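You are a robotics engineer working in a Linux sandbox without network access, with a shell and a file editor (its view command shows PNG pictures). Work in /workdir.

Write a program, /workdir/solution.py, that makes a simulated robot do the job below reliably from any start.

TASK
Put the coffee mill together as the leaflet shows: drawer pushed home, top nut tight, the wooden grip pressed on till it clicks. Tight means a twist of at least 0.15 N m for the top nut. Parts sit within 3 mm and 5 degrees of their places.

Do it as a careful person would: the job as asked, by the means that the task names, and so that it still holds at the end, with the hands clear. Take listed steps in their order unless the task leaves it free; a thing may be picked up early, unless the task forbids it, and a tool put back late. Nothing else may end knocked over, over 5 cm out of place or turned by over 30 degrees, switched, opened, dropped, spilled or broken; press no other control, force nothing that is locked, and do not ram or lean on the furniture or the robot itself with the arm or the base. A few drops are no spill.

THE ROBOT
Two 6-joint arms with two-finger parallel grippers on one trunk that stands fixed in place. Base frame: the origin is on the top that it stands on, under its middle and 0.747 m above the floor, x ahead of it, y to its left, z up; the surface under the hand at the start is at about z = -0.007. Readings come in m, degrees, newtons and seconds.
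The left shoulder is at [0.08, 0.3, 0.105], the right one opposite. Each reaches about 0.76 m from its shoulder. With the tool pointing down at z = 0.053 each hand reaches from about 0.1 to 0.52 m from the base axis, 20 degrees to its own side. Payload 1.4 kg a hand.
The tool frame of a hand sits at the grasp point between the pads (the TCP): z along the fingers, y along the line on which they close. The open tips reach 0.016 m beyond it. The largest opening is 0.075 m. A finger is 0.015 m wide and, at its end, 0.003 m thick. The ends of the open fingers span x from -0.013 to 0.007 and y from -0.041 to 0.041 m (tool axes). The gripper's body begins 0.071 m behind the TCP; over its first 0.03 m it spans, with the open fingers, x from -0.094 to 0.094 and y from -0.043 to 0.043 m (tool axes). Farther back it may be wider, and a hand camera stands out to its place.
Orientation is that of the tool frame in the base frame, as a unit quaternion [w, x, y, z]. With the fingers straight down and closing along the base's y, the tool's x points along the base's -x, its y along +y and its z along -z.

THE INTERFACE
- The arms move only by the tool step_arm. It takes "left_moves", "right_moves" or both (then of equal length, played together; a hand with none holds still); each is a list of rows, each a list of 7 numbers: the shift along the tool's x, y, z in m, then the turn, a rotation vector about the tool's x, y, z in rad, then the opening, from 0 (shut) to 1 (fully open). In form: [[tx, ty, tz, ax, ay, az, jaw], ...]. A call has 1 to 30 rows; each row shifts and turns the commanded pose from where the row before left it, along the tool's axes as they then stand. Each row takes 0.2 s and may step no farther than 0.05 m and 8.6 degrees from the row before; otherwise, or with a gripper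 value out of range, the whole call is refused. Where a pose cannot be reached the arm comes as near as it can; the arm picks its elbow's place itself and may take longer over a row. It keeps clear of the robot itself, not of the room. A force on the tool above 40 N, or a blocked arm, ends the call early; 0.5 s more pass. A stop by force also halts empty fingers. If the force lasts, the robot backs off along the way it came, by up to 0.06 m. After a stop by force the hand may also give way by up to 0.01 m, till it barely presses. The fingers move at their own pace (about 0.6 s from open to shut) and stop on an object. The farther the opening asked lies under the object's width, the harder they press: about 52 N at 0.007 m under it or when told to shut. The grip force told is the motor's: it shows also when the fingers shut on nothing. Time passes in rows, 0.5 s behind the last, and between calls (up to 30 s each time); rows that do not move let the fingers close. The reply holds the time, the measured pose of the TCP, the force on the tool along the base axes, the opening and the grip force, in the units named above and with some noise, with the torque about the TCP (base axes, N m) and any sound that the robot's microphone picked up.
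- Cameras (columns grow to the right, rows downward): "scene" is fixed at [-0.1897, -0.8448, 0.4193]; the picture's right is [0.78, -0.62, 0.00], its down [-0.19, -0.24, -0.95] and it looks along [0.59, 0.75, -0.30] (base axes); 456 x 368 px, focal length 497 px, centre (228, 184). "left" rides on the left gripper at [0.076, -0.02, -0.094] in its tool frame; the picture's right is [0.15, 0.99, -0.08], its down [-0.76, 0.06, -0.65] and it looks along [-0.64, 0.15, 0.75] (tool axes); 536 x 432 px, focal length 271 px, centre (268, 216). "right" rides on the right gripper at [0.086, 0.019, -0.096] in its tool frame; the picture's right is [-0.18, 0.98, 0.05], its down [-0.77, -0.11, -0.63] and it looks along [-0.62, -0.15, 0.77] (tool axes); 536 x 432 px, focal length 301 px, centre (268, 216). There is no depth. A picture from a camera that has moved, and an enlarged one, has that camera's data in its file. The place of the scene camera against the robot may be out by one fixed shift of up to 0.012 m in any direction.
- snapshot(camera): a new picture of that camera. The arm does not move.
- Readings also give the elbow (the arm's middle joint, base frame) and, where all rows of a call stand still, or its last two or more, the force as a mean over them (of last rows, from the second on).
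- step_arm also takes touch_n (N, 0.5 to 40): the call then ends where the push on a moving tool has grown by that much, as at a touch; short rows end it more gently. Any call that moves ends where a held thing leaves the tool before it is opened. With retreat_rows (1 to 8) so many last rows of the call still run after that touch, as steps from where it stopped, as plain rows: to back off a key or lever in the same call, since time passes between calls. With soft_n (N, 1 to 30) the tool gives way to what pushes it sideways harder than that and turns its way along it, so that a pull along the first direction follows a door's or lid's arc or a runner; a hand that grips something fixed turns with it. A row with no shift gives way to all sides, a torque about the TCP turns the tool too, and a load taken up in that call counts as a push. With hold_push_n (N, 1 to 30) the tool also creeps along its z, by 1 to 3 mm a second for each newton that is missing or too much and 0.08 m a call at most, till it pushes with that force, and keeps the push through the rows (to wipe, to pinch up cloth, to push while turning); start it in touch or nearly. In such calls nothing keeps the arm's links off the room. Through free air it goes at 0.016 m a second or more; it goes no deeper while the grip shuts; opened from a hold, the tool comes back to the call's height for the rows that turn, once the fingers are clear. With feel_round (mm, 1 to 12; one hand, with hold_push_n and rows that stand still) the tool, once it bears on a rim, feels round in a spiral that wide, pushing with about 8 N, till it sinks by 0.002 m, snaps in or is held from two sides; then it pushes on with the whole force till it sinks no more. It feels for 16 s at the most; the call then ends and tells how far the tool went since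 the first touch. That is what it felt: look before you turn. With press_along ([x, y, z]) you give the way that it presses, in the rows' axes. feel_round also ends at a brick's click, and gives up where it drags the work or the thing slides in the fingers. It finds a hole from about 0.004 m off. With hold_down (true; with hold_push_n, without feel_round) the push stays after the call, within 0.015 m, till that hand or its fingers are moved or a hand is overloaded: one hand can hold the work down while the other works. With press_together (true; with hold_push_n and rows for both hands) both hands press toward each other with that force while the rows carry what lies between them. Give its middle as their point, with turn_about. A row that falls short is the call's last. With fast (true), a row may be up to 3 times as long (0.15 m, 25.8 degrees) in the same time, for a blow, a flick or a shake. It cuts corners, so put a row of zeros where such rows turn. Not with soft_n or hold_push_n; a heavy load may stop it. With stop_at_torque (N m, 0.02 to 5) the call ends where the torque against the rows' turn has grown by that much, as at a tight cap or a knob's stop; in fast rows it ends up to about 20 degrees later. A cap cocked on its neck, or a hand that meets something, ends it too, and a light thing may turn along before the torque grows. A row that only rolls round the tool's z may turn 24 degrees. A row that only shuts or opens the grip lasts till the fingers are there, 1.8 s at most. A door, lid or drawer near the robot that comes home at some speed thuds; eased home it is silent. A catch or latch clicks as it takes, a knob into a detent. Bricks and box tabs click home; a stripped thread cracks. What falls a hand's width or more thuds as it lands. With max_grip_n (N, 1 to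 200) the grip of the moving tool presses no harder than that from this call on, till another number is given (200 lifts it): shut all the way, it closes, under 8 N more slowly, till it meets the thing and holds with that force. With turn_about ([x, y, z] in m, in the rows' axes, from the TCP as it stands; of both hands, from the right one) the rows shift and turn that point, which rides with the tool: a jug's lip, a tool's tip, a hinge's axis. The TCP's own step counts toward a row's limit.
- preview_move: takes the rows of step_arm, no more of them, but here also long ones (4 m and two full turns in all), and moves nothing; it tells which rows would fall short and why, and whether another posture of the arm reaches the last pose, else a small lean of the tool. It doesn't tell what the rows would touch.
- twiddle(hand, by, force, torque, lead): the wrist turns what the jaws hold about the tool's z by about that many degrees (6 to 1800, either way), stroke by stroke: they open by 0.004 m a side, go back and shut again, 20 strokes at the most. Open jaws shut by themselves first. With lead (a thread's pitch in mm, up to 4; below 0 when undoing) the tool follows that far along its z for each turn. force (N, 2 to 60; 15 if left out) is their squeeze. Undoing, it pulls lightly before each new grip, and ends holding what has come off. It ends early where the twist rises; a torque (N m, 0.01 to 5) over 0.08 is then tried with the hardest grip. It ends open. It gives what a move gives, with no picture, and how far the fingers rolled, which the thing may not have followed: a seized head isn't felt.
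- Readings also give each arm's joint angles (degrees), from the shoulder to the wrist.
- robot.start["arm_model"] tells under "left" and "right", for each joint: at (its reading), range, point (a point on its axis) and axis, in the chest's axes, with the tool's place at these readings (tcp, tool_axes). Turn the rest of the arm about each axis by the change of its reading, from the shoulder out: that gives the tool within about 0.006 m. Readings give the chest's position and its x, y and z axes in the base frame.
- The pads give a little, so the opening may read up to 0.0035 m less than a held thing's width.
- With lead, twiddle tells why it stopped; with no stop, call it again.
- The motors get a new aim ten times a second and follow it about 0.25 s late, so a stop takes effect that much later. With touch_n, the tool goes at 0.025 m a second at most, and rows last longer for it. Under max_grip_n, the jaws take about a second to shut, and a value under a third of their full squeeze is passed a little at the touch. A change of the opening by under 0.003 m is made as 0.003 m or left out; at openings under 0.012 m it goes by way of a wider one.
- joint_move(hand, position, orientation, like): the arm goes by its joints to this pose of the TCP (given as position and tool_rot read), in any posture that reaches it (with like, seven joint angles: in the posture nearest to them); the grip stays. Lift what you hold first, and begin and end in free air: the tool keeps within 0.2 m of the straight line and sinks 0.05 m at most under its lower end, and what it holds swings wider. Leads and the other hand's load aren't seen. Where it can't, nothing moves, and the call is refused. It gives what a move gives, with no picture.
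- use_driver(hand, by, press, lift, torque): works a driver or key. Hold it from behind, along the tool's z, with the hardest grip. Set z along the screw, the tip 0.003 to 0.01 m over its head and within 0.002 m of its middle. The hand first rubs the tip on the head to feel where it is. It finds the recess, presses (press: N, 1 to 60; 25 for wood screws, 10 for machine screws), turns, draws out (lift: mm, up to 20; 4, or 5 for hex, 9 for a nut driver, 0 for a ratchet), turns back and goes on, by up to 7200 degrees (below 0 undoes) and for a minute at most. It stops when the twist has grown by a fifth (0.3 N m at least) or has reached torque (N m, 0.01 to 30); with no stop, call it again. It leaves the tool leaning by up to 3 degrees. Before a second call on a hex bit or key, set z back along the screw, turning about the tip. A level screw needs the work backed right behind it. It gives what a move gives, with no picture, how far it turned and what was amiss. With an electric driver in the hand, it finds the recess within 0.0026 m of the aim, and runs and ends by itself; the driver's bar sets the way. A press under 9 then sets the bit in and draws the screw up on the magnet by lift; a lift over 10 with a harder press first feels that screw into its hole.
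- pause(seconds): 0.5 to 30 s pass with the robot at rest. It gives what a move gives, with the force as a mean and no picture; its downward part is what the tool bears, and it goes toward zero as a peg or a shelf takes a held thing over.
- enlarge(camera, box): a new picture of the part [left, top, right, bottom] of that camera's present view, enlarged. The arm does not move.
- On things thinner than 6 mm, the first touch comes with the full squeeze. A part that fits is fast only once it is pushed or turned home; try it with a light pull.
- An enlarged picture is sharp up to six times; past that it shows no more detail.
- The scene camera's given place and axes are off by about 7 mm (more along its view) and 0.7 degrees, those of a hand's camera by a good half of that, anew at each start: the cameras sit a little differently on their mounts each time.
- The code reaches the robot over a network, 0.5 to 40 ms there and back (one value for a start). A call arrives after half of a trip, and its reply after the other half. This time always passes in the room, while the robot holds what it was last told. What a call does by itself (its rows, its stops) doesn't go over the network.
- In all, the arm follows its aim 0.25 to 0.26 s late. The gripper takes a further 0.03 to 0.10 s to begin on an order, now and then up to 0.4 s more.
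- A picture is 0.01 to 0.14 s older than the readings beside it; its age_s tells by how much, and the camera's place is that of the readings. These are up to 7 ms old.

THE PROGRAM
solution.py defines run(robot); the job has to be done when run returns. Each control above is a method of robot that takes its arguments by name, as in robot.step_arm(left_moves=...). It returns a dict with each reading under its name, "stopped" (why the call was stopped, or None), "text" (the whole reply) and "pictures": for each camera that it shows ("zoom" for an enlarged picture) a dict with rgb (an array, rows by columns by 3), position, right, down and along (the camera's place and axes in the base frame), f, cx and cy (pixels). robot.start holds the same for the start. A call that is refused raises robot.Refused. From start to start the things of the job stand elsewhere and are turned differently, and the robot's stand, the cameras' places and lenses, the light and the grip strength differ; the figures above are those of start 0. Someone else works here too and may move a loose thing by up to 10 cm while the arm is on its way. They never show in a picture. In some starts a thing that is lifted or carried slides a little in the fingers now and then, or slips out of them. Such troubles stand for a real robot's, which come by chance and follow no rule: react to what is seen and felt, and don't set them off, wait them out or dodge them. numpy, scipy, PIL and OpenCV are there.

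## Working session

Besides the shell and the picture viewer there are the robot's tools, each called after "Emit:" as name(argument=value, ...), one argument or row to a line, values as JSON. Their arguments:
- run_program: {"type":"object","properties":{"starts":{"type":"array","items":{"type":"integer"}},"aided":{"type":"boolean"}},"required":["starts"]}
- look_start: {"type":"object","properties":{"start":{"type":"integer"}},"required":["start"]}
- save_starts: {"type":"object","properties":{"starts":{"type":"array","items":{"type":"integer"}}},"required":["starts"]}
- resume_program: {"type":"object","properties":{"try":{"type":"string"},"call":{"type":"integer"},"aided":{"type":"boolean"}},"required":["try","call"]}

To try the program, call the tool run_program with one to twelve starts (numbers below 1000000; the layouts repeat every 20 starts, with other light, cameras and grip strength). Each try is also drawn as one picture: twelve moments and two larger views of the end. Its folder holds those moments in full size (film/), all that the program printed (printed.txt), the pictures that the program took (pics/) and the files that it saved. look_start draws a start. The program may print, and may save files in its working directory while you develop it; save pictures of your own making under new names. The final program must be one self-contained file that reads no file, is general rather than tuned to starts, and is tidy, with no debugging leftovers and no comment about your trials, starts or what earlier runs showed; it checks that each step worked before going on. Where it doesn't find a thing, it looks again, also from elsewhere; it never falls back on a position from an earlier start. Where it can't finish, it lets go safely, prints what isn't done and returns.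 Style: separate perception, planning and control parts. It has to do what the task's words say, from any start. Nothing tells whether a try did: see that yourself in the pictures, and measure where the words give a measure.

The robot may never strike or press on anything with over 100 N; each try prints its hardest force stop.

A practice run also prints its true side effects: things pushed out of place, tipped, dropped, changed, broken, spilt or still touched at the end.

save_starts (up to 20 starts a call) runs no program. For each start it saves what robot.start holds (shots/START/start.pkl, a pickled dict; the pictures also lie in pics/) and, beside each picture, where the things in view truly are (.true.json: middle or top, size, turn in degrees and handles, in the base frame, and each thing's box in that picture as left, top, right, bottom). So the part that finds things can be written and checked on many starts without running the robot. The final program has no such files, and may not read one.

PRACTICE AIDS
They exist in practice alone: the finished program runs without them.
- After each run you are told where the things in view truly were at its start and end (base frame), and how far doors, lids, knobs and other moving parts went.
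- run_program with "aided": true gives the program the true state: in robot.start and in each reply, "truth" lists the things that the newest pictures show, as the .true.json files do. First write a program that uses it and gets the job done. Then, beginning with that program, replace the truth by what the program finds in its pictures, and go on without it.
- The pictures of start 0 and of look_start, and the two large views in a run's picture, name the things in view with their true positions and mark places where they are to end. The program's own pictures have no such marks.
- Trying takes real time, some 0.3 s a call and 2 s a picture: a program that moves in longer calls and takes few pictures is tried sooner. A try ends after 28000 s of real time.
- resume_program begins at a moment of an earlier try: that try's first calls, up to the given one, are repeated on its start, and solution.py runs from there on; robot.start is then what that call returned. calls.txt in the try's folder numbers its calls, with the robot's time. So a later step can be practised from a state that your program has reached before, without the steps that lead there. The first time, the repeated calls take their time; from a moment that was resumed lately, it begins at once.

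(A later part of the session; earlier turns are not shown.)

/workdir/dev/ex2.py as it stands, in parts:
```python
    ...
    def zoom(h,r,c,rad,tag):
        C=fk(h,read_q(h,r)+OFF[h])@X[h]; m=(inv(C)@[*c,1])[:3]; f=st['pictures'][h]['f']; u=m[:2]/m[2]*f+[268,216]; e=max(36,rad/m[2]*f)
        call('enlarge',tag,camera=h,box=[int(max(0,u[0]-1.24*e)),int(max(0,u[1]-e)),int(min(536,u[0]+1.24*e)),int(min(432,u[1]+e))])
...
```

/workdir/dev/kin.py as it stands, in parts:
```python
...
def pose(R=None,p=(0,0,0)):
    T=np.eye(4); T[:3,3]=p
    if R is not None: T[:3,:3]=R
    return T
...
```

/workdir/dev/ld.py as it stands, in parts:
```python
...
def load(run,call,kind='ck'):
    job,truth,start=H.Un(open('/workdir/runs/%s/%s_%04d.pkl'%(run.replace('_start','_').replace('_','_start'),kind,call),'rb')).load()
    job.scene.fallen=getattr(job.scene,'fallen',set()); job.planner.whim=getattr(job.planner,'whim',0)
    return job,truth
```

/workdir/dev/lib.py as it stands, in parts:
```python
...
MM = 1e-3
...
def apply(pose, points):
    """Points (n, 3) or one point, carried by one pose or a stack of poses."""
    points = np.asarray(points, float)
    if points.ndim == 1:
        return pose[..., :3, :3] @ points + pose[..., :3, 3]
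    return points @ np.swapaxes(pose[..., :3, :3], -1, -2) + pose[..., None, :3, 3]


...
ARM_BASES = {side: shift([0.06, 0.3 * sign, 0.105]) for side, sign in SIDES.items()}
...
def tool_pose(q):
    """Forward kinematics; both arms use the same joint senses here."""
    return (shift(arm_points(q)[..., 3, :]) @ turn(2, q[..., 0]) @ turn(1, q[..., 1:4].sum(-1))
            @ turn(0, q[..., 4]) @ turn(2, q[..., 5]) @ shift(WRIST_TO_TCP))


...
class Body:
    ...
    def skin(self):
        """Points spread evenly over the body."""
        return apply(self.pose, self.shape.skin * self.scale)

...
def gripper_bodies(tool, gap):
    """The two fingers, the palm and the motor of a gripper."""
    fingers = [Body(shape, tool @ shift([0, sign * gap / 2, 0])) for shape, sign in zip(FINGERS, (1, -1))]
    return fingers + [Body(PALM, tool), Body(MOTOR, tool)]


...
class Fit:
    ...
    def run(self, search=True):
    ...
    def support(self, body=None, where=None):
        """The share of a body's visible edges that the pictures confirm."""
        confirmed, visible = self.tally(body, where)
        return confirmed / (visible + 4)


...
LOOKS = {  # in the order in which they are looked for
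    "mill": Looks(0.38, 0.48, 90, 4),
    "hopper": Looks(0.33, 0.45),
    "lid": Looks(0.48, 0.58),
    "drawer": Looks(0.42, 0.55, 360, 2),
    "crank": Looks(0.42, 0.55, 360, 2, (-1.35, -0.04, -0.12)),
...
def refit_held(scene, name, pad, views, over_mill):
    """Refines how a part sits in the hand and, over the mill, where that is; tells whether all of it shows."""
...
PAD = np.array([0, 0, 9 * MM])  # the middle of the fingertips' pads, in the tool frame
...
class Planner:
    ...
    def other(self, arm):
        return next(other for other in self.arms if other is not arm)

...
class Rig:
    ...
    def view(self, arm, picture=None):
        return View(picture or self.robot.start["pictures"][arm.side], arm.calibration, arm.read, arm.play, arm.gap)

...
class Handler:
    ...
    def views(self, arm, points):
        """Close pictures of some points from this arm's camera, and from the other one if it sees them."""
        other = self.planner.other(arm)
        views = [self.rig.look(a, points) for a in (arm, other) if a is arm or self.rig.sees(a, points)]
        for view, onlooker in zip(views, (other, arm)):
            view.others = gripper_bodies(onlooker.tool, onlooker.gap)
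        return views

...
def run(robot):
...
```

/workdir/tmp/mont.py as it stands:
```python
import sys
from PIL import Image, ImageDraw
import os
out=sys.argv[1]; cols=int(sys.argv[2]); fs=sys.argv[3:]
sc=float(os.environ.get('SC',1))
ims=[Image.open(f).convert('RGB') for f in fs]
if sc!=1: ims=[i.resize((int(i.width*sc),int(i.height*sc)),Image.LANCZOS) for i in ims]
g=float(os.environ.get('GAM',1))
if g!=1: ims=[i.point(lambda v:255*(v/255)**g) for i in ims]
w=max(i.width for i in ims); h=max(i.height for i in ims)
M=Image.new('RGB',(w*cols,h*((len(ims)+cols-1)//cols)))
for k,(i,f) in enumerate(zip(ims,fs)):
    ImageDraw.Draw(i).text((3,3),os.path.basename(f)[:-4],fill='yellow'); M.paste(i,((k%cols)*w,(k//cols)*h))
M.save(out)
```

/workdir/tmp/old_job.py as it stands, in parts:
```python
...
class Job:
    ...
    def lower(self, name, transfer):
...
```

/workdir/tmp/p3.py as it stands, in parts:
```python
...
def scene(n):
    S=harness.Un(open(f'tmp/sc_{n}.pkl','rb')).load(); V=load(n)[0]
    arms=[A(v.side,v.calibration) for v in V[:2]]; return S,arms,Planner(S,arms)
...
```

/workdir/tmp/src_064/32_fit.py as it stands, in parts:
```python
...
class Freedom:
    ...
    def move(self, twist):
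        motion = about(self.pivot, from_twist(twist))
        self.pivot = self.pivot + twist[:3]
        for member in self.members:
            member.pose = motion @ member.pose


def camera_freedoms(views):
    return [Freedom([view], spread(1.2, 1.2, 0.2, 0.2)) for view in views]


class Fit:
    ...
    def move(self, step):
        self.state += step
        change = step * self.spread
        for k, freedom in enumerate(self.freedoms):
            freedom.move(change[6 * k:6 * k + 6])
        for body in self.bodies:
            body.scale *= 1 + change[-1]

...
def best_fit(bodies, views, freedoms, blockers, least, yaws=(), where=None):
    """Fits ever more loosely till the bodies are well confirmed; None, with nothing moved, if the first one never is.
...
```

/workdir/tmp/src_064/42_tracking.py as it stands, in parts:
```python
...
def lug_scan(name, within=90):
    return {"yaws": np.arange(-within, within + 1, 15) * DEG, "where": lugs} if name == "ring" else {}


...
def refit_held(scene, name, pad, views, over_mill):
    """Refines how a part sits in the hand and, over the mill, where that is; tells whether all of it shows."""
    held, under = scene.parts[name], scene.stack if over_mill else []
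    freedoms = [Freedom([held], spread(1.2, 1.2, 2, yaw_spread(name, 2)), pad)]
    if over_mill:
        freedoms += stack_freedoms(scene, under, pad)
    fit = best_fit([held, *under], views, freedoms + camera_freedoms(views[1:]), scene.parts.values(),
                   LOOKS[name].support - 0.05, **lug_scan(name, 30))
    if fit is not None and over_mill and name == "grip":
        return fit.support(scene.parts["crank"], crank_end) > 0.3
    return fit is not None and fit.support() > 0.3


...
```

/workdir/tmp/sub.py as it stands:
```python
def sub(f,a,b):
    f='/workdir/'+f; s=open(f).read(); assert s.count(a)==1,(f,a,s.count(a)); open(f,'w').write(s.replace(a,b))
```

```bash
cd /workdir; for s in 161 162 163; do echo == $s; grep -E "dropped|TROUBLE|placed|MOVED|NUDGED" runs/068_start$s/log.txt | cut -c1-170; done
```

```text
== 161
103 140s TROUBLE the grip has shifted
106 155s MOVED mill drawer [0.251, 0.114, 0.011] [0.204, 0.16, 0.011] -87.00 -86.00
109 156s TROUBLE the drawer isn't where it was
245 324s NUDGED burr holder 3mm 0deg
268 341s placed shaft [0.6 0.6 0.1] TRUE shaft c=[  0.5   0.1 128. ] yaw 178 tilt 0 z [ 58. 198.]
292 380s TEXT dropped ring [286.2 -12.5 166.5] 46.80
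293 382s TROUBLE a part has slipped out of the fingers
338 442s TEXT dropped hopper [287.8 -16.5 118.5] 11.20
339 444s TROUBLE a part has slipped out of the fingers
422 539s TEXT dropped lid [287.6 -16.5 171.7] 7.40
423 541s TROUBLE a part has slipped out of the fingers
426 544s TROUBLE an arm was stopped short
469 596s TEXT dropped collar [285.8 -15.5 171.3] 25.60
480 609s placed collar [0.9 0.1 0.6] TRUE collar c=[ -2.1  -1.4 171. ] yaw 9 tilt 0 z [166. 176.]
528 668s TEXT dropped crank [287.2 -14.1 177.4] 17.60
536 673s placed crank [2.  0.8 5.1] TRUE crank c=[ 39.9  -0.2 188. ] yaw 1 tilt 5 z [170. 206.]
576 713s placed nut [ 1.9 -0.   0.7] TRUE nut c=[ -0.4  -0.4 203. ] yaw -63 tilt 0 z [194. 212.]
841 1203s placed nut [ 1.2 -5.7  0.5] TRUE nut c=[ -0.2  -2.7 197. ] yaw 122 tilt 1 z [187. 206.]
888 1277s TEXT dropped grip [267.6  65.9 197.1] 22.90
894 1287s TROUBLE the grip doesn't show in the hand as it should
904 1311s TROUBLE the grip doesn't show in the hand as it should
913 1335s TROUBLE the grip doesn't show in the hand as it should
984 1460s placed grip [ 0.2 -0.4  1.4] TRUE grip c=[-69.7 -46.3 202. ] yaw 39 tilt 1 z [184. 219.]
== 162
235 270s placed shaft [0.5 0.8 0.3] TRUE shaft c=[ -1.   -0.8 126. ] yaw -118 tilt 0 z [ 58. 194.]
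253 304s TROUBLE an arm was stopped in row 18 (right hand): the held thing left the tool; the commanded pose is now the measured one
296 398s TEXT dropped ring [284.5  -6.5 172.7] 5.50
297 400s TROUBLE a part has slipped out of the fingers
355 484s placed ring [0.5 0.1 0.6] TRUE ring c=[-0.5  0.1 97. ] yaw 1 tilt 0 z [ 87. 108.]
363 500s MOVED copper hopper [0.493, 0.301, 0.022] [0.547, 0.333, 0.022] -176.00 -175.00
365 501s TROUBLE the hopper isn't where it was
425 609s TEXT dropped hopper [289.5 -16.6 123.3] 0.00
426 611s TROUBLE a part has slipped out of the fingers
468 655s TEXT dropped lid [287.2 -15.5 173.5] 3.90
469 657s TROUBLE a part has slipped out of the fingers
516 701s TEXT dropped collar [284.8 -12.9 167.7] 26.50
527 714s placed collar [1.2 0.1 0.1] TRUE collar c=[ -1.   -0.8 167. ] yaw -171 tilt 0 z [162. 173.]
570 769s TEXT dropped crank [284.8 -14.  186.6] 3.90
571 770s TROUBLE a part has slipped out of the fingers
622 839s placed nut [0.5 0.7 0.7] TRUE nut c=[ -1.4   0.6 199. ] yaw -95 tilt 0 z [190. 208.]
894 1360s placed nut [ 0.7 -6.3  0.8] TRUE nut c=[ -2.4  -1.2 193. ] yaw 48 tilt 1 z [184. 202.]
939 1433s TEXT dropped grip [279.8  65.7 181.6] 23.90
947 1437s placed grip [0.2 0.3 0.6] TRUE grip c=[-68.9  39.6 198. ] yaw -178 tilt 1 z [181. 215.]
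== 163
268 315s TROUBLE the shaft doesn't show in the hand as it should
274 321s TROUBLE the shaft doesn't show in the hand as it should
281 325s TROUBLE the shaft doesn't show in the hand as it should
434 599s NUDGED thrust collar 3mm -1deg
444 614s TROUBLE the shaft has shifted
497 672s placed shaft [1.8 0.2 0.5] TRUE shaft c=[ -0.9   0.5 131.5] yaw 123 tilt 0 z [ 60. 203.]
521 704s TEXT dropped ring [297.2   3.6 170.9] 49.00
522 706s TROUBLE a part has slipped out of the fingers
571 781s placed ring [ 0.8 -0.   0.3] TRUE ring c=[  0.5   0.1 102.5] yaw 0 tilt 0 z [ 91. 112.]
617 837s TEXT dropped hopper [301.8  -0.2 131.5] 0.00
618 838s TROUBLE a part has slipped out of the fingers
665 892s TEXT dropped lid [298.3   1.8 179.5] 6.80
666 894s TROUBLE a part has slipped out of the fingers
704 930s TEXT dropped collar [296.    3.9 177.1] 26.50
715 944s placed collar [ 1.1 -0.1  0.2] TRUE collar c=[  2.2   1.1 175.5] yaw -177 tilt 0 z [170. 180.]
801 1034s TEXT dropped crank [293.2   5.4 193.8] 18.00
812 1048s placed crank [0.3 1.3 7.3] TRUE crank c=[-41.5  12.8 191.5] yaw 162 tilt 7 z [171. 211.]
837 1076s TROUBLE an arm was stopped in row 7 (right hand): the held thing left the tool; the commanded pose is now the measured one
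902 1178s placed nut [ 1.3 -1.5  0.8] TRUE nut c=[ -3.1   0.3 206.5] yaw -139 tilt 1 z [197. 216.]
1142 1608s placed nut [ 1.5 -6.8  1.3] TRUE nut c=[  0.7   3.7 201.5] yaw 174 tilt 1 z [192. 211.]
1184 1682s TEXT dropped grip [307.4 -80.2 201.4] 25.00
1190 1692s TROUBLE the grip doesn't show in the hand as it should
1216 1723s placed grip [ 0.6 -0.6  1.1] TRUE grip c=[ 60.   61.  207.5] yaw -82 tilt 1 z [189. 225.]
```

```bash
cd /workdir && W=190 ./ev 068_163 245 300 'fit|TEXT|take|gap|at' | head -60; ls runs/068_start163 | grep -E "^f02[5-9]"
```

```text
248 fit f0248_35_drawer_mill drawer .65 mill .70 | [1.1 -.6 1. -.1 -.6 2.2] [-.4 .5 -.2 0 0 .1] [-1.2 -.3 .5 -.1 0 0]
248 out -1.22 TRUE drawer c=[.2 -12.9 29.5] yaw 0 tilt 0 z [11. 47.]
248 MARK put the shaft on
251 fit f0251_36_mill mill .71 | [1.9 1.8 1. 0 0 -.1] [1.3 2. .7 0 -.1 0]
251 take shaft right .00
255 fit f0255_37_shaft_holder shaft .81 holder .94 | [.5 -.1 .4 0 0 -.1] [.2 0 -.4 0 -.2 0] [-.6 -.1 -.2 .1 0 -.1]
261 fit f0261_38_shaft_holder shaft .79 holder .95 | [.4 -.6 .2 0 0 -.1] [.2 -.1 -.3 .3 .3 0] [-.2 .1 -.3 0 .1 -.1]
265 gap 8.60 9.79
268 fit f0268_39_shaft shaft .30 | [.7 -.3 1.1 -2.7 .2 -.1] [.3 .1 -.2 .1 0 .1]
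268 TROUBLE the shaft doesn't show in the hand as it should
268 MARK put the shaft on
271 fit f0271_40_mill mill .75 | [.2 1.4 -.1 0 0 .1]
274 fit f0274_41_shaft_mill shaft .30 mill .70 drawer .41 | [-2. -1.2 .1 -2.3 -.3 -.1] [-1.2 -1.3 -.5 0 0 .1] [-.5 .3 -.5 -.2 .2 -.1]
274 TROUBLE the shaft doesn't show in the hand as it should
274 MARK put the shaft on
278 fit f0278_42_mill mill .67 | [-2. -2.2 .6 0 0 -.2] [-.8 .6 1.1 .1 0 .1]
281 fit f0281_43_shaft_mill shaft .28 mill .71 drawer .46 | [1.6 .6 -5.1 -2.9 -2.4 0] [1.1 -.8 -1.1 0 0 .1] [.6 -1.1 -.4 -.1 0 0]
281 TROUBLE the shaft doesn't show in the hand as it should
281 MARK put the shaft on
286 fit f0286_44_mill mill .69 | [.7 1.8 -.6 0 0 .3] [.3 1.2 .5 0 0 .2]
289 fit f0289_45_shaft shaft .17 | [.1 .6 -.6 -3.1 -1.4 -.2] [-.5 -.2 .4 -.1 0 -.1]
294 TEXT heard: thud
297 fit f0297_46_shaft shaft .13 | [-1.3 -2.9 .1 0 0 .1] [-1. .8 -.8 .2 0 -.1]
f0251_36_mill.jpg
f0255_37_shaft_holder.jpg
f0261_38_shaft_holder.jpg
f0268_39_shaft.jpg
f0271_40_mill.jpg
f0274_41_shaft_mill.jpg
f0278_42_mill.jpg
f0281_43_shaft_mill.jpg
f0286_44_mill.jpg
f0289_45_shaft.jpg
f0297_46_shaft.jpg
```

```bash
cd /workdir && R=runs/068_start163; SC=0.6 python3 tmp/mont.py tmp/m.png 2 $R/f0261_38* $R/f0268_39* $R/f0274_41* $R/f0281_43* $R/f0289* $R/f0297*; cat src/32_fit.py
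```

```text
# ---------------------------------------------------------------------------
# Perception: fitting shape models to the edges in pictures
# ---------------------------------------------------------------------------

def spread(across, up, tip, yaw):
    """Standard deviations of a pose, from mm and degrees."""
    return np.array([across * MM, across * MM, up * MM, tip * DEG, tip * DEG, yaw * DEG])


def sample(image, pixels):
    """The image's values at (rows, columns, 2) pixel positions; zero outside it."""
    return cv2.remap(image, pixels.astype(np.float32), None, cv2.INTER_LINEAR)


def gradients(view):
    """The picture's gradient tensor (xx, xy, yy) over brightness and colour, in units of its grain."""
    if "gradients" not in view.cache:
        red, green, blue = np.log(view.rgb.astype(np.float32) + 25).transpose(2, 0, 1)
        tensor = 0
        for channel, blur, floor in (((red + green + blue) / 3, 0.8, 0.0045), (red - blue, 1.1, 0.003),
                                     (green - (red + blue) / 2, 1.1, 0.002)):
            smooth = cv2.GaussianBlur(channel, (0, 0), blur)
            dx, dy = (cv2.Scharr(smooth, cv2.CV_32F, k, 1 - k, scale=1 / 32) for k in (1, 0))
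            grain = max(1.3 * float(np.percentile(np.hypot(dx, dy)[::3, ::3], 30)), floor)
            tensor = tensor + np.dstack([dx * dx, dx * dy, dy * dy]) / grain ** 2
        view.cache["gradients"] = tensor
    return view.cache["gradients"]


def edge_strength(view, pixels, normals):
    """How clearly the picture changes across, and not along, an edge."""
    xx, xy, yy = sample(gradients(view), pixels).transpose(2, 0, 1)
    nx, ny = normals.T[:, :, None].astype(np.float32)
    across = np.maximum(xx * nx * nx + 2 * xy * nx * ny + yy * ny * ny, 0)
    return np.maximum(np.sqrt(across) - 1.5 * np.sqrt(np.maximum(xx + yy - across, 0)) - 1, 0)


@dataclass
class Outline:
    """The visible edge samples of one body in one picture."""
    rows: np.ndarray
    points: np.ndarray
    pixels: np.ndarray
    normals: np.ndarray
    slopes: np.ndarray  # pixels along the normal per metre that the point moves
    weights: np.ndarray


def outline(body, view, blockers=(), limit=400):
    edges = body.shape.edges
    sight = apply(inverse(body.pose), view.pose[:3, 3]) / body.scale - edges[:, :3]
    first, second = (np.einsum("ij,ij->i", edges[:, k:k + 3], sight) > 0 for k in (6, 9))
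    rows = np.flatnonzero((first != second) | (first & second & (edges[:, 12] > 0)))
    edges, rim = edges[rows], (first != second)[rows]
    outward = unit(edges[:, 6:9] + edges[:, 9:12])
    sideways = unit(np.cross(edges[:, 3:6], sight[rows]))
    outward[rim] = (sideways * np.sign((sideways * outward).sum(1, keepdims=True)))[rim]
    points = apply(body.pose, (edges[:, :3] + edges[:, 13:] * outward) * body.scale)
    pixels, depth = view.project(points)
    keep = np.flatnonzero(view.contains(pixels, 3) & (depth > 0.02))
    keep = keep[::1 + len(keep) // (2 * limit)]
    for blocker in (body, *(b for b in blockers if b is not body)):
        probes = points[keep] + 0.3 * MM * outward[keep] @ body.pose[:3, :3].T
        keep = keep[~blocker.hides(probes, view.pose[:3, 3])]
    points, pixels = points[keep], pixels[keep]
    ahead, _ = view.project(points + 1e-4 * edges[keep, 3:6] @ body.pose[:3, :3].T)
    normals = unit(ahead - pixels)[:, ::-1] * [1, -1]
    local = np.c_[normals * view.f, -((pixels - view.centre) * normals).sum(1)] / depth[keep, None]
    weights = np.where(rim, 1.0, np.where(edges[:, 13] > 0, 0.15, 0.7))[keep]
    return Outline(rows[keep], points, pixels, normals, local @ view.pose[:3, :3].T, weights)


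@dataclass(eq=False)
class Freedom:
    """Bodies or views that may move together, about a pivot, within a spread (base axes)."""
    members: list
    spread: np.ndarray
    pivot: np.ndarray = None

    def __post_init__(self):
        self.pivot = np.array(self.members[0].pose[:3, 3] if self.pivot is None else self.pivot)

    def move(self, twist):
        motion = about(self.pivot, from_twist(twist))
        self.pivot = self.pivot + twist[:3]
        for member in self.members:
            member.pose = motion @ member.pose


def camera_freedoms(views):
    return [Freedom([view], spread(1.2, 1.2, 0.2, 0.2)) for view in views]


class Fit:
    """Moves bodies and cameras within their freedoms till the models' edges lie on the pictures'."""

    def __init__(self, bodies, views, freedoms, blockers=(), scale_spread=0.0):
        self.bodies, self.views, self.freedoms = bodies, views, freedoms
        self.blockers = [blocker for blocker in blockers if blocker not in bodies]
        self.spread = np.concatenate([f.spread for f in freedoms] + [[scale_spread]])
        self.state = np.zeros(len(self.spread))  # in units of the spread
        self.random = np.random.default_rng(0)

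    def poses(self):
        return [(member, member.pose) for freedom in self.freedoms for member in freedom.members]

    def run(self, search=True):
        if search:
            self.measure(None)
            self.move(self.search())
        for tolerances in ((4, 3, 2, 2), (1.5, 1, 1, 1)):
            self.measure(3 * tolerances[0])
            self.move(self.settle(tolerances))
        return self

    def measure(self, reach):
        """Reads the edge strength along each sample's normal, and how each freedom moves the sample."""
        self.outlines, slopes = [], []
        for view in self.views:
            for body in self.bodies:
                line = outline(body, view, self.bodies + self.blockers + view.gripper() + view.others)
                columns = [np.c_[line.slopes, np.cross(line.points - f.pivot, line.slopes)]
                           * ((body in f.members) - (view in f.members)) for f in self.freedoms]
                growth = (line.slopes * (line.points - body.pose[:3, 3])).sum(1, keepdims=True)
                if len(line.points):
                    self.outlines.append((body, view, line))
                    slopes.append(np.hstack(columns + [growth]) * self.spread)
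        if not slopes:
            raise Trouble("the thing looked for isn't in view")
        self.slopes = np.vstack(slopes)
        self.weights = np.concatenate([line.weights for _, _, line in self.outlines])
        per_metre = np.concatenate([norm(line.slopes, axis=1) for _, _, line in self.outlines])
        self.blur = np.hypot(0.6, 0.17 * MM * per_metre)  # pixels by which a right match may be off
        wanted = 2.7 * np.percentile(norm(self.slopes, axis=1), 90) if reach is None else reach * self.blur.max()
        self.reach = int(np.clip(wanted, 4, 110))
        steps = np.arange(-self.reach, self.reach + 1)[:, None]
        self.strength = np.vstack([edge_strength(view, line.pixels[:, None] + steps * line.normals[:, None],
                                                 line.normals) for _, view, line in self.outlines])

    def search(self):
        """A particle search over all freedoms, from coarse to fine."""
        pick = np.sort(self.random.permutation(len(self.slopes))[:450])
        slopes, strength = self.slopes[pick].astype(np.float32), self.strength[pick]
        merit = strength / (strength + 3) * self.weights[pick, None].astype(np.float32)
        blur = self.blur[pick]
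        values, axes = np.linalg.eigh((slopes / blur[:, None]).T @ (slopes / blur[:, None]) / len(pick))
        particles = self.random.normal(size=(900, len(self.state))) * self.random.uniform(0.2, 1.3, (900, 1))
        start = (np.arange(len(pick)) * merit.shape[1]).astype(np.int32)
        for width in np.geomspace(max(0.45 * np.sqrt(values.sum()), 1.5), 1.2, 9):
            field_ = np.zeros_like(merit)
            sizes = np.round(width * blur).astype(int)
            for size in np.unique(sizes):
                wide = ndimage.maximum_filter1d(merit[sizes == size], size + 1, axis=1)
                field_[sizes == size] = ndimage.uniform_filter1d(wide, 2 * size + 1, axis=1)
            field_[:, [0, -1]] = field_.mean(1, keepdims=True)
            at = np.clip(particles.astype(np.float32) @ slopes.T + (self.reach + 0.5), 0, 2 * self.reach)
            score = 160 * field_.ravel()[at.astype(np.int32) + start].mean(1) - 0.5 * (particles ** 2).sum(1)
            best = particles[np.argsort(-score)[:40]]
            jitter = np.minimum(0.35, 0.45 * width / np.sqrt(np.maximum(values, 1e-9)))
            noise = self.random.normal(size=(560, len(jitter))) * self.random.uniform(0.2, 1, (560, 1)) * jitter
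            particles = np.vstack([best, best[(40 * self.random.random(560) ** 2).astype(int)] + noise @ axes.T])
            particles -= particles @ axes[:, values < 1e-3] @ axes[:, values < 1e-3].T
        return best[0]

    def settle(self, tolerances):
        """Robust least squares on the nearest clear edge of each sample."""
        left, here, right = self.strength[:, :-2], self.strength[:, 1:-1], self.strength[:, 2:]
        merit = np.where((here > left) & (here >= right), here / (here + 3), 0)
        offsets = np.arange(1 - self.reach, self.reach) + np.clip(
            0.5 * (right - left) / np.maximum(2 * here - left - right, 1e-6), -0.5, 0.5)
        rows, step = np.arange(len(merit)), np.zeros(len(self.state))
        for tolerance in tolerances:
            miss = (offsets - (self.slopes @ step)[:, None]) / (tolerance * self.blur[:, None])
            likely = merit / (1 + 0.5 * miss ** 2) ** 2
            best = likely.argmax(1)
            weight = 0.5 * self.weights * likely[rows, best] / (tolerance * self.blur) ** 2
            step = np.linalg.solve(self.slopes.T * weight @ self.slopes + np.eye(len(step)),
                                   self.slopes.T @ (weight * offsets[rows, best]) - self.state)
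        self.misses = offsets[rows, best] - self.slopes @ step
        self.hits = np.minimum(2 * merit[rows, best], 1) * (np.abs(self.misses) < 1.6 * self.blur)
        return step

    def move(self, step):
        self.state += step
        change = step * self.spread
        for k, freedom in enumerate(self.freedoms):
            freedom.move(change[6 * k:6 * k + 6])
        for body in self.bodies:
            body.scale *= 1 + change[-1]

    def tally(self, body=None, where=None):
        """How many of a body's edge samples are confirmed, and how many are in view; `where` picks by x, y, z (mm)."""
        chosen = np.concatenate([np.full(len(line.rows), body in (None, owner))
                                 & (where is None or where(*(owner.shape.edges[line.rows, :3] / MM).T))
                                 for owner, _, line in self.outlines])
        return (self.hits * self.weights)[chosen].sum(), self.weights[chosen].sum()

    def support(self, body=None, where=None):
        """The share of a body's visible edges that the pictures confirm."""
        confirmed, visible = self.tally(body, where)
        return confirmed / (visible + 4)


def restore(poses):
    for thing, pose in poses:
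        thing.pose = pose


def best_fit(bodies, views, freedoms, blockers, least, yaws=(), where=None):
    """Fits ever more loosely till the bodies are well confirmed; None, with nothing moved, if the first one never is.

    It is the first freedom that is loosened and, for several bodies, the second. With `yaws`, the first is also
    tried turned by each of them, and the edges picked by `where` decide.
    """
    best, best_score, best_poses = None, -np.inf, []
    for slacks in [(1, 1), (2.5, 1), (6, 1)] + [(1, 5)] * (len(bodies) > 1):
        for yaw in yaws if len(yaws) and max(slacks) < 5 else [0]:
            own = [replace(freedom, spread=freedom.spread * slack)
                   for freedom, slack in zip(freedoms, itertools.chain(slacks, itertools.repeat(1)))]
            fit = Fit(bodies, views, own, blockers)
            own[0].move(np.r_[0, 0, 0, yaw * bodies[0].pose[:3, 2]])
            fit.run()
            score = fit.support() + fit.support(bodies[0]) + 2 * fit.support(bodies[0], where) - 0.03 * max(slacks)
            if score > best_score:
                best, best_score, best_poses = fit, score, fit.poses()
            restore(fit.before)
        if best.support(bodies[0]) > least + 0.2 and best.support() > 0.5:
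            break
    dbg_fit(best)  #DBG
    if best.support(bodies[0]) < least:
        return None
    restore(best_poses)
    return best
```

View /workdir/tmp/m.png

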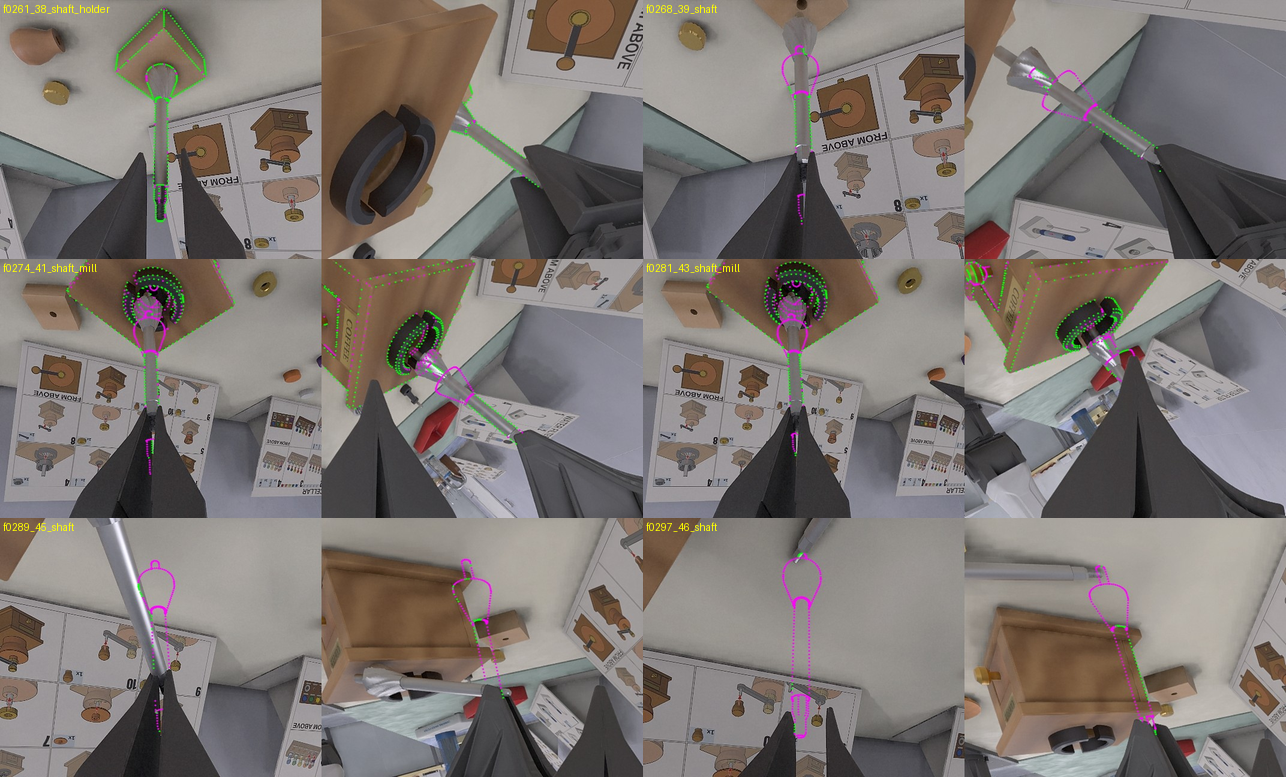

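```bash
cd /workdir && cat > tmp/e1.py <<'E'
from sub import sub
sub('src/32_fit.py','''def best_fit(bodies, views, freedoms, blockers, least, yaws=(), where=None):''','''def best_fit(bodies, views, freedoms, blockers, least, yaws=(), where=None, drops=(0,)):''')
sub('src/32_fit.py','''    tried turned by each of them, and the edges picked by `where` decide.
''','''    tried turned by each of them, and the edges picked by `where` decide; with `drops`, it is tried so much lower.
''')
sub('src/32_fit.py','''        for yaw in yaws if len(yaws) and max(slacks) < 5 else [0]:
''','''        turns = yaws if len(yaws) and max(slacks) < 5 else [0]
        for yaw, drop in itertools.product(turns, drops if 1 < slacks[0] < 5 else [0]):
''')
sub('src/32_fit.py','own[0].move(np.r_[0, 0, 0, yaw','own[0].move(np.r_[0, 0, -drop, yaw')
sub('src/42_tracking.py','''    fit = best_fit([held, *under], views, freedoms + camera_freedoms(views[1:]), scene.parts.values(),
                   LOOKS[name].support - 0.05, **lug_scan(name, 30))
''','''    slides = np.arange(0, max(held.skin()[:, 2].max() - pad[2], 1 * MM), 8 * MM)
    fit = best_fit([held, *under], views, freedoms + camera_freedoms(views[1:]), scene.parts.values(),
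                   LOOKS[name].support - 0.05, drops=slides, **lug_scan(name, 30))
''')
E
./py tmp/e1.py && python3 build.py && cat dev/ld.py tmp/ov.py
```

```text
import harness as H,glob,lib
from lib import *
def load(run,call,kind='ck'):
    job,truth,start=H.Un(open('/workdir/runs/%s/%s_%04d.pkl'%(run.replace('_start','_').replace('_','_start'),kind,call),'rb')).load()
    job.scene.fallen=getattr(job.scene,'fallen',set()); job.planner.whim=getattr(job.planner,'whim',0)
    return job,truth
import sys,glob,cv2,numpy as np
sys.path.insert(0,'/workdir/dev'); import draw
ims=[]
for a in sys.argv[1:]:
    if '_' in a: run=sorted(glob.glob('/workdir/runs/%s*'%a.replace('_','_start')))[0]
    else: ims+=[cv2.imread(f) for f in sorted(glob.glob('%s/f%04d_*.jpg'%(run,int(a))))]
im=draw.pack(ims,2160); s=min(1,1500/im.shape[1])
cv2.imwrite('/workdir/tmp/m.png',cv2.resize(im,None,fx=s,fy=s,interpolation=cv2.INTER_AREA))
```

```bash
cd /workdir && cat > tmp/t1.py <<'E'
from ld import *
import json,re,time,lib
from PIL import Image
lib.dbg=lambda *a,**k:None
lib.dbg_fit=lambda f:print('fit',[round(f.support(b),2) for b in f.bodies])
def pics(run,job):
    out={}
    for f in sorted(glob.glob('/workdir/runs/%s/pics/*zoom.json'%run.replace('_','_start'))):
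        d=json.load(open(f))
        for a in job.arms:
            p=(ARM_BASES[a.side]@tool_pose(a.read)@a.calibration.told_mount)[:3,3]
            if norm(p-d['position'])<.0012:
                d['rgb']=np.array(Image.open(f[:-4]+'png').convert('RGB')); out[a.side]=d; print(f)
    return out
for call in (268,274):
    job,truth=load('068_163',call)
    P=pics('068_163',job); arm=[a for a in job.arms if a.load is not None][0]; o=job.planner.other(arm)
    views=[job.rig.view(a,P[a.side]) for a in (arm,o)]
    for v,x in zip(views,(o,arm)): v.others=gripper_bodies(x.tool,x.gap)
    b=arm.load.pose.copy(); t=time.time()
    print(refit_held(job.scene,'shaft',apply(arm.tool,PAD),views,call>270),(arm.load.pose-b)[:3,3]/MM,time.time()-t)
E
grep -n "told_mount\|self.mount\|def mount" src/30_calibration.py | head -3; ./py tmp/t1.py
```

```text
19:    told_mount: np.ndarray
23:    def mount(self):
24:        return self.told_mount @ from_twist(self.errors[6:12])
/workdir/runs/068_start163/pics/280_zoom.json
/workdir/runs/068_start163/pics/285_zoom.json
/workdir/runs/068_start163/pics/291_zoom.json
/workdir/runs/068_start163/pics/297_zoom.json
/workdir/runs/068_start163/pics/298_zoom.json
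fit [np.float64(0.76)]
True [ -6.7  -1.8 -28.8] 0.31643152236938477
/workdir/runs/068_start163/pics/280_zoom.json
/workdir/runs/068_start163/pics/302_zoom.json
/workdir/runs/068_start163/pics/304_zoom.json
/workdir/runs/068_start163/pics/305_zoom.json
fit [np.float64(0.67), np.float64(0.77), np.float64(0.48)]
True [ -0.3  -7.1 -28. ] 1.1674556732177734
```

```bash
cd /workdir && ./st "attempts=9,drops='hopper lid crank grip'"
```

```text
(no output)
```

Emit:
run_program(
  starts=[164,165,166,167,168],
  aided=true,
)

```text
start 164: the program ran to its end; ended at 835 s after 619 calls; force stops 0; side effects: none; picture: runs/069_start164/film.png
truly, at the start (base frame, m): mill body middle [0.225, -0.097, 0.044], turned 3.0 degrees; mill drawer middle [0.262, 0.084, 0.009], turned -67.0 degrees; burr shaft middle [0.418, -0.194, 0.068], turned -130.0 degrees; ring burr middle [0.281, -0.294, 0.002], turned -36.0 degrees; copper hopper middle [0.389, 0.242, 0.022], turned 164.0 degrees; hopper lid middle [0.424, 0.004, 0.003], turned -70.0 degrees; thrust collar middle [0.408, -0.27, -0.003], turned -62.0 degrees; crank middle [0.464, -0.414, 0.006], turned 3.0 degrees; top nut middle [0.341, -0.266, 0.001], turned 165.0 degrees; crank grip middle [0.337, -0.183, 0.004], turned -108.0 degrees; tube cap middle [0.485, 0.323, 0.0], turned -87.0 degrees; burr holder middle [0.418, -0.194, 0.004], turned -82.0 degrees; tube cap middle [0.415, 0.401, 0.0], turned -107.0 degrees; tube cap middle [0.305, 0.366, 0.0], turned -141.0 degrees; tube cap middle [0.549, 0.326, 0.0], turned -119.0 degrees; tube cap middle [0.395, 0.463, 0.0], turned -110.0 degrees
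truly, at the end (base frame, m): mill body middle [0.269, -0.033, 0.044], turned -60.0 degrees; mill drawer middle [0.258, -0.04, 0.021], turned -60.0 degrees; burr shaft middle [0.268, -0.033, 0.122], turned -18.0 degrees; ring burr middle [0.268, -0.034, 0.093], turned -60.0 degrees; copper hopper middle [0.483, -0.113, 0.031], turned -9.0 degrees; hopper lid middle [0.423, 0.004, 0.003], turned -71.0 degrees; thrust collar middle [0.408, -0.27, -0.003], turned -62.0 degrees; crank middle [0.464, -0.414, 0.006], turned 3.0 degrees; top nut middle [0.341, -0.266, 0.001], turned 165.0 degrees; crank grip middle [0.343, -0.185, 0.004], turned -44.0 degrees; leaflet middle [0.639, -0.085, 0.134], turned -96.0 degrees; burr holder middle [0.419, -0.194, 0.004], turned -82.0 degrees; tube cap middle [0.485, 0.323, 0.0], turned -87.0 degrees; tube cap middle [0.549, 0.326, 0.0], turned -119.0 degrees
To put the hopper on: a part has slipped out of the fingers.
To put the hopper on: the hopper has shifted.
To put the hopper on: the hopper has shifted.
To put the hopper on: the hopper has shifted.
To put the hopper on: the hopper has shifted.
To put the hopper on: the hopper has shifted.
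To put the hopper on: the fingers missed the hopper.
To put the hopper on: the hopper has shifted.
To put the hopper on: the fingers missed the hopper.
GAVE UP put the hopper on it didn't work in 9 attempts
619 calls 808s

start 165: the program ran to its end; ended at 1850 s after 1177 calls; force stops 0; side effects: none; picture: runs/069_start165/film.png
truly, at the start (base frame, m): mill body middle [0.332, -0.029, 0.042], turned 118.0 degrees; mill drawer middle [0.267, 0.219, 0.008], turned 64.0 degrees; burr shaft middle [0.472, -0.112, 0.065], turned 34.0 degrees; ring burr middle [0.262, -0.254, 0.002], turned 35.0 degrees; copper hopper middle [0.274, 0.364, 0.021], turned 57.0 degrees; hopper lid middle [0.373, 0.163, 0.002], turned -96.0 degrees; thrust collar middle [0.48, -0.226, -0.003], turned 108.0 degrees; crank middle [0.358, -0.287, 0.005], turned -13.0 degrees; top nut middle [0.16, -0.15, 0.0], turned 66.0 degrees; tube cap middle [0.445, 0.424, 0.0], turned -88.0 degrees; tube cap middle [0.377, 0.434, 0.0], turned -79.0 degrees; burr holder middle [0.472, -0.112, 0.003], turned -104.0 degrees; tube cap middle [0.305, 0.485, 0.0], turned -105.0 degrees; tube cap middle [0.537, 0.469, 0.0], turned -102.0 degrees; scrap tray middle [0.388, -0.529, 0.008], turned -72.0 degrees; tube cap middle [0.384, 0.534, 0.0], turned -80.0 degrees
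truly, at the end (base frame, m): mill body middle [0.306, -0.013, 0.042], turned -120.0 degrees; mill drawer middle [0.295, -0.007, 0.02], turned -120.0 degrees; copper hopper middle [0.305, -0.012, 0.109], turned -114.0 degrees; hopper lid middle [0.305, -0.012, 0.144], turned 21.0 degrees; thrust collar middle [0.305, -0.012, 0.159], turned -144.0 degrees; crank middle [0.286, -0.046, 0.178], turned -119.0 degrees; top nut middle [0.305, -0.012, 0.185], turned 130.0 degrees; crank grip middle [0.266, -0.081, 0.19], turned 136.0 degrees; tube cap middle [0.377, 0.434, 0.0], turned -79.0 degrees; tube cap middle [0.305, 0.485, 0.0], turned -105.0 degrees; tube cap middle [0.445, 0.424, 0.0], turned -88.0 degrees; scrap tray middle [0.388, -0.529, 0.008], turned -72.0 degrees; burr holder middle [0.472, -0.112, 0.003], turned -104.0 degrees; tube cap middle [0.537, 0.469, 0.0], turned -102.0 degrees
To put the hopper on: a part has slipped out of the fingers.
To put the lid on: a part has slipped out of the fingers.
To put the crank on: a part has slipped out of the fingers.
To put the grip on: a part has slipped out of the fingers.
To check that the drawer is home: neither arm can get at it.
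To check that the drawer is home: neither arm can get at it.
To check that the drawer is home: neither arm can get at it.
To check that the drawer is home: neither arm can get at it.
To check that the drawer is home: neither arm can get at it.
To check that the drawer is home: neither arm can get at it.
To check that the drawer is home: neither arm can get at it.
To check that the drawer is home: neither arm can get at it.
To check that the drawer is home: neither arm can get at it.
GAVE UP check that the drawer is home it didn't work in 9 attempts
1177 calls 2739s

start 166: the program ran to its end; ended at 1972 s after 1216 calls; force stops 0; side effects: none; picture: runs/069_start166/film.png
truly, at the start (base frame, m): mill body middle [0.405, -0.061, 0.05], turned 104.0 degrees; mill drawer middle [0.291, 0.072, 0.016], turned 104.0 degrees; burr shaft middle [0.437, -0.176, 0.074], turned -90.0 degrees; ring burr middle [0.29, -0.121, 0.009], turned 105.0 degrees; copper hopper middle [0.425, 0.227, 0.029], turned 52.0 degrees; hopper lid middle [0.427, 0.08, 0.01], turned -22.0 degrees; thrust collar middle [0.228, -0.128, 0.004], turned -95.0 degrees; crank middle [0.354, -0.302, 0.013], turned -141.0 degrees; top nut middle [0.199, -0.227, 0.008], turned 174.0 degrees; crank grip middle [0.128, -0.162, 0.011], turned -174.0 degrees; tube cap middle [0.397, 0.321, 0.007], turned -55.0 degrees; tube cap middle [0.301, 0.371, 0.007], turned -130.0 degrees; burr holder middle [0.437, -0.176, 0.011], turned -82.0 degrees; tube cap middle [0.394, 0.44, 0.007], turned -88.0 degrees; tube cap middle [0.329, 0.438, 0.007], turned -88.0 degrees; tube cap middle [0.469, 0.464, 0.007], turned -58.0 degrees
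truly, at the end (base frame, m): mill body middle [0.275, 0.009, 0.05], turned 179.0 degrees; mill drawer middle [0.276, 0.022, 0.028], turned 179.0 degrees; copper hopper middle [0.274, 0.011, 0.119], turned -33.0 degrees; hopper lid middle [0.274, 0.011, 0.154], turned -79.0 degrees; thrust collar middle [0.274, 0.011, 0.171], turned -34.0 degrees; crank middle [0.233, 0.012, 0.189], turned 179.0 degrees; top nut middle [0.273, 0.011, 0.197], turned 175.0 degrees; crank grip middle [0.192, 0.013, 0.201], turned 37.0 degrees; tube cap middle [0.301, 0.371, 0.007], turned -130.0 degrees; tube cap middle [0.217, 0.402, 0.007], turned -45.0 degrees; tube cap middle [0.397, 0.321, 0.007], turned -55.0 degrees; tube cap middle [0.255, 0.461, 0.007], turned -105.0 degrees; burr holder middle [0.44, -0.175, 0.011], turned -82.0 degrees; tube cap middle [0.469, 0.464, 0.007], turned -58.0 degrees; scrap tray middle [0.45, -0.607, 0.016], turned -108.0 degrees
To put the drawer in: an arm was stopped in row 4 (left hand): the held thing left the tool; the commanded pose is now the measured one.
To put the drawer in: an arm was stopped in row 4 (left hand): the held thing left the tool; the commanded pose is now the measured one.
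To put the hopper on: a part has slipped out of the fingers.
To put the lid on: a part has slipped out of the fingers.
To put the crank on: a part has slipped out of the fingers.
To put the grip on: a part has slipped out of the fingers.
DONE
1216 calls 3262s

start 167: the program ran to its end; ended at 1991 s after 1152 calls; force stops 0; side effects: none; picture: runs/069_start167/film.png
truly, at the start (base frame, m): mill body middle [0.307, 0.004, 0.048], turned 113.0 degrees; mill drawer middle [0.207, 0.168, 0.014], turned -102.0 degrees; burr shaft middle [0.488, -0.168, 0.072], turned 68.0 degrees; ring burr middle [0.389, 0.221, 0.007], turned 63.0 degrees; copper hopper middle [0.287, 0.345, 0.027], turned 92.0 degrees; hopper lid middle [0.521, 0.355, 0.008], turned -163.0 degrees; thrust collar middle [0.592, -0.248, 0.002], turned -60.0 degrees; crank middle [0.457, -0.307, 0.011], turned -160.0 degrees; crank grip middle [0.319, -0.124, 0.009], turned 2.0 degrees; tube cap middle [0.376, 0.406, 0.006], turned -44.0 degrees; tube cap middle [0.446, 0.432, 0.006], turned -79.0 degrees; burr holder middle [0.488, -0.168, 0.009], turned -103.0 degrees; tube cap middle [0.303, 0.44, 0.006], turned -87.0 degrees; tube cap middle [0.517, 0.468, 0.006], turned -81.0 degrees; tube cap middle [0.465, 0.562, 0.006], turned -98.0 degrees; scrap tray middle [0.48, -0.596, 0.015], turned -54.0 degrees
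truly, at the end (base frame, m): mill body middle [0.292, 0.008, 0.048], turned -61.0 degrees; mill drawer middle [0.281, 0.001, 0.026], turned -61.0 degrees; burr shaft middle [0.291, 0.008, 0.124], turned 113.0 degrees; ring burr middle [0.291, 0.008, 0.096], turned -61.0 degrees; copper hopper middle [0.489, 0.215, 0.027], turned 169.0 degrees; hopper lid middle [0.521, 0.355, 0.008], turned -163.0 degrees; thrust collar middle [0.592, -0.248, 0.002], turned -60.0 degrees; crank middle [0.457, -0.307, 0.011], turned -160.0 degrees; top nut middle [0.412, 0.038, 0.006], turned 18.0 degrees; crank grip middle [0.319, -0.124, 0.009], turned 2.0 degrees; tube cap middle [0.303, 0.44, 0.006], turned -87.0 degrees; tube cap middle [0.376, 0.406, 0.006], turned -44.0 degrees; tube cap middle [0.328, 0.5, 0.006], turned -80.0 degrees; tube cap middle [0.446, 0.432, 0.006], turned -79.0 degrees; tube cap middle [0.362, 0.55, 0.006], turned -117.0 degrees; tube cap middle [0.517, 0.468, 0.006], turned -81.0 degrees
To put the hopper on: a part has slipped out of the fingers.
To put the hopper on: can't find the hopper.
To put the hopper on: can't find the hopper.
To put the hopper on: can't find the hopper.
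To put the hopper on: can't find the hopper.
To put the hopper on: can't find the hopper.
To put the hopper on: can't find the hopper.
To put the hopper on: can't find the hopper.
To put the hopper on: can't find the hopper.
GAVE UP put the hopper on it didn't work in 9 attempts
1152 calls 1869s

start 168: the program ran to its end; ended at 1960 s after 1221 calls; force stops 0; side effects: none; picture: runs/069_start168/film.png
truly, at the start (base frame, m): mill body middle [0.237, -0.314, 0.049], turned -89.0 degrees; mill drawer middle [0.194, 0.008, 0.015], turned 127.0 degrees; burr shaft middle [0.381, -0.353, 0.073], turned 108.0 degrees; ring burr middle [0.323, -0.55, 0.008], turned 47.0 degrees; copper hopper middle [0.378, -0.025, 0.028], turned 158.0 degrees; hopper lid middle [0.301, -0.133, 0.008], turned -150.0 degrees; thrust collar middle [0.397, -0.263, 0.002], turned -60.0 degrees; crank middle [0.082, -0.582, 0.011], turned 143.0 degrees; top nut middle [0.18, -0.481, 0.006], turned 48.0 degrees; crank grip middle [0.393, -0.434, 0.009], turned -117.0 degrees; burr holder middle [0.381, -0.353, 0.009], turned -94.0 degrees; tube cap middle [0.345, 0.197, 0.006], turned -87.0 degrees; tube cap middle [0.407, 0.181, 0.006], turned -114.0 degrees; leaflet middle [0.567, -0.243, 0.139], turned -89.0 degrees; leaflet middle [0.554, 0.388, 0.139], turned -87.0 degrees; dose stand middle [0.302, 0.41, 0.018], turned -75.0 degrees
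truly, at the end (base frame, m): mill body middle [0.245, -0.033, 0.049], turned -1.0 degrees; mill drawer middle [0.244, -0.047, 0.026], turned 0.0 degrees; copper hopper middle [0.245, -0.034, 0.117], turned 166.0 degrees; hopper lid middle [0.246, -0.034, 0.153], turned 155.0 degrees; thrust collar middle [0.246, -0.033, 0.17], turned -98.0 degrees; crank middle [0.287, -0.033, 0.188], turned 0.0 degrees; top nut middle [0.247, -0.033, 0.196], turned -32.0 degrees; crank grip middle [0.328, -0.033, 0.2], turned 37.0 degrees; dose stand middle [0.302, 0.41, 0.018], turned -75.0 degrees; tube cap middle [0.225, 0.252, 0.006], turned -32.0 degrees; burr holder middle [0.383, -0.354, 0.009], turned -94.0 degrees; tube cap middle [0.312, 0.139, 0.006], turned -73.0 degrees; tube cap middle [0.407, 0.181, 0.006], turned -114.0 degrees; leaflet middle [0.554, 0.388, 0.139], turned -87.0 degrees; tube cap middle [0.189, 0.111, 0.006], turned -129.0 degrees; tube cap middle [0.373, 0.102, 0.006], turned -31.0 degrees
To put the drawer in: a part has slipped out of the fingers.
To put the hopper on: a part has slipped out of the fingers.
To put the crank on: a part has slipped out of the fingers.
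To put the grip on: a part has slipped out of the fingers.
DONE
1221 calls 3338s
```

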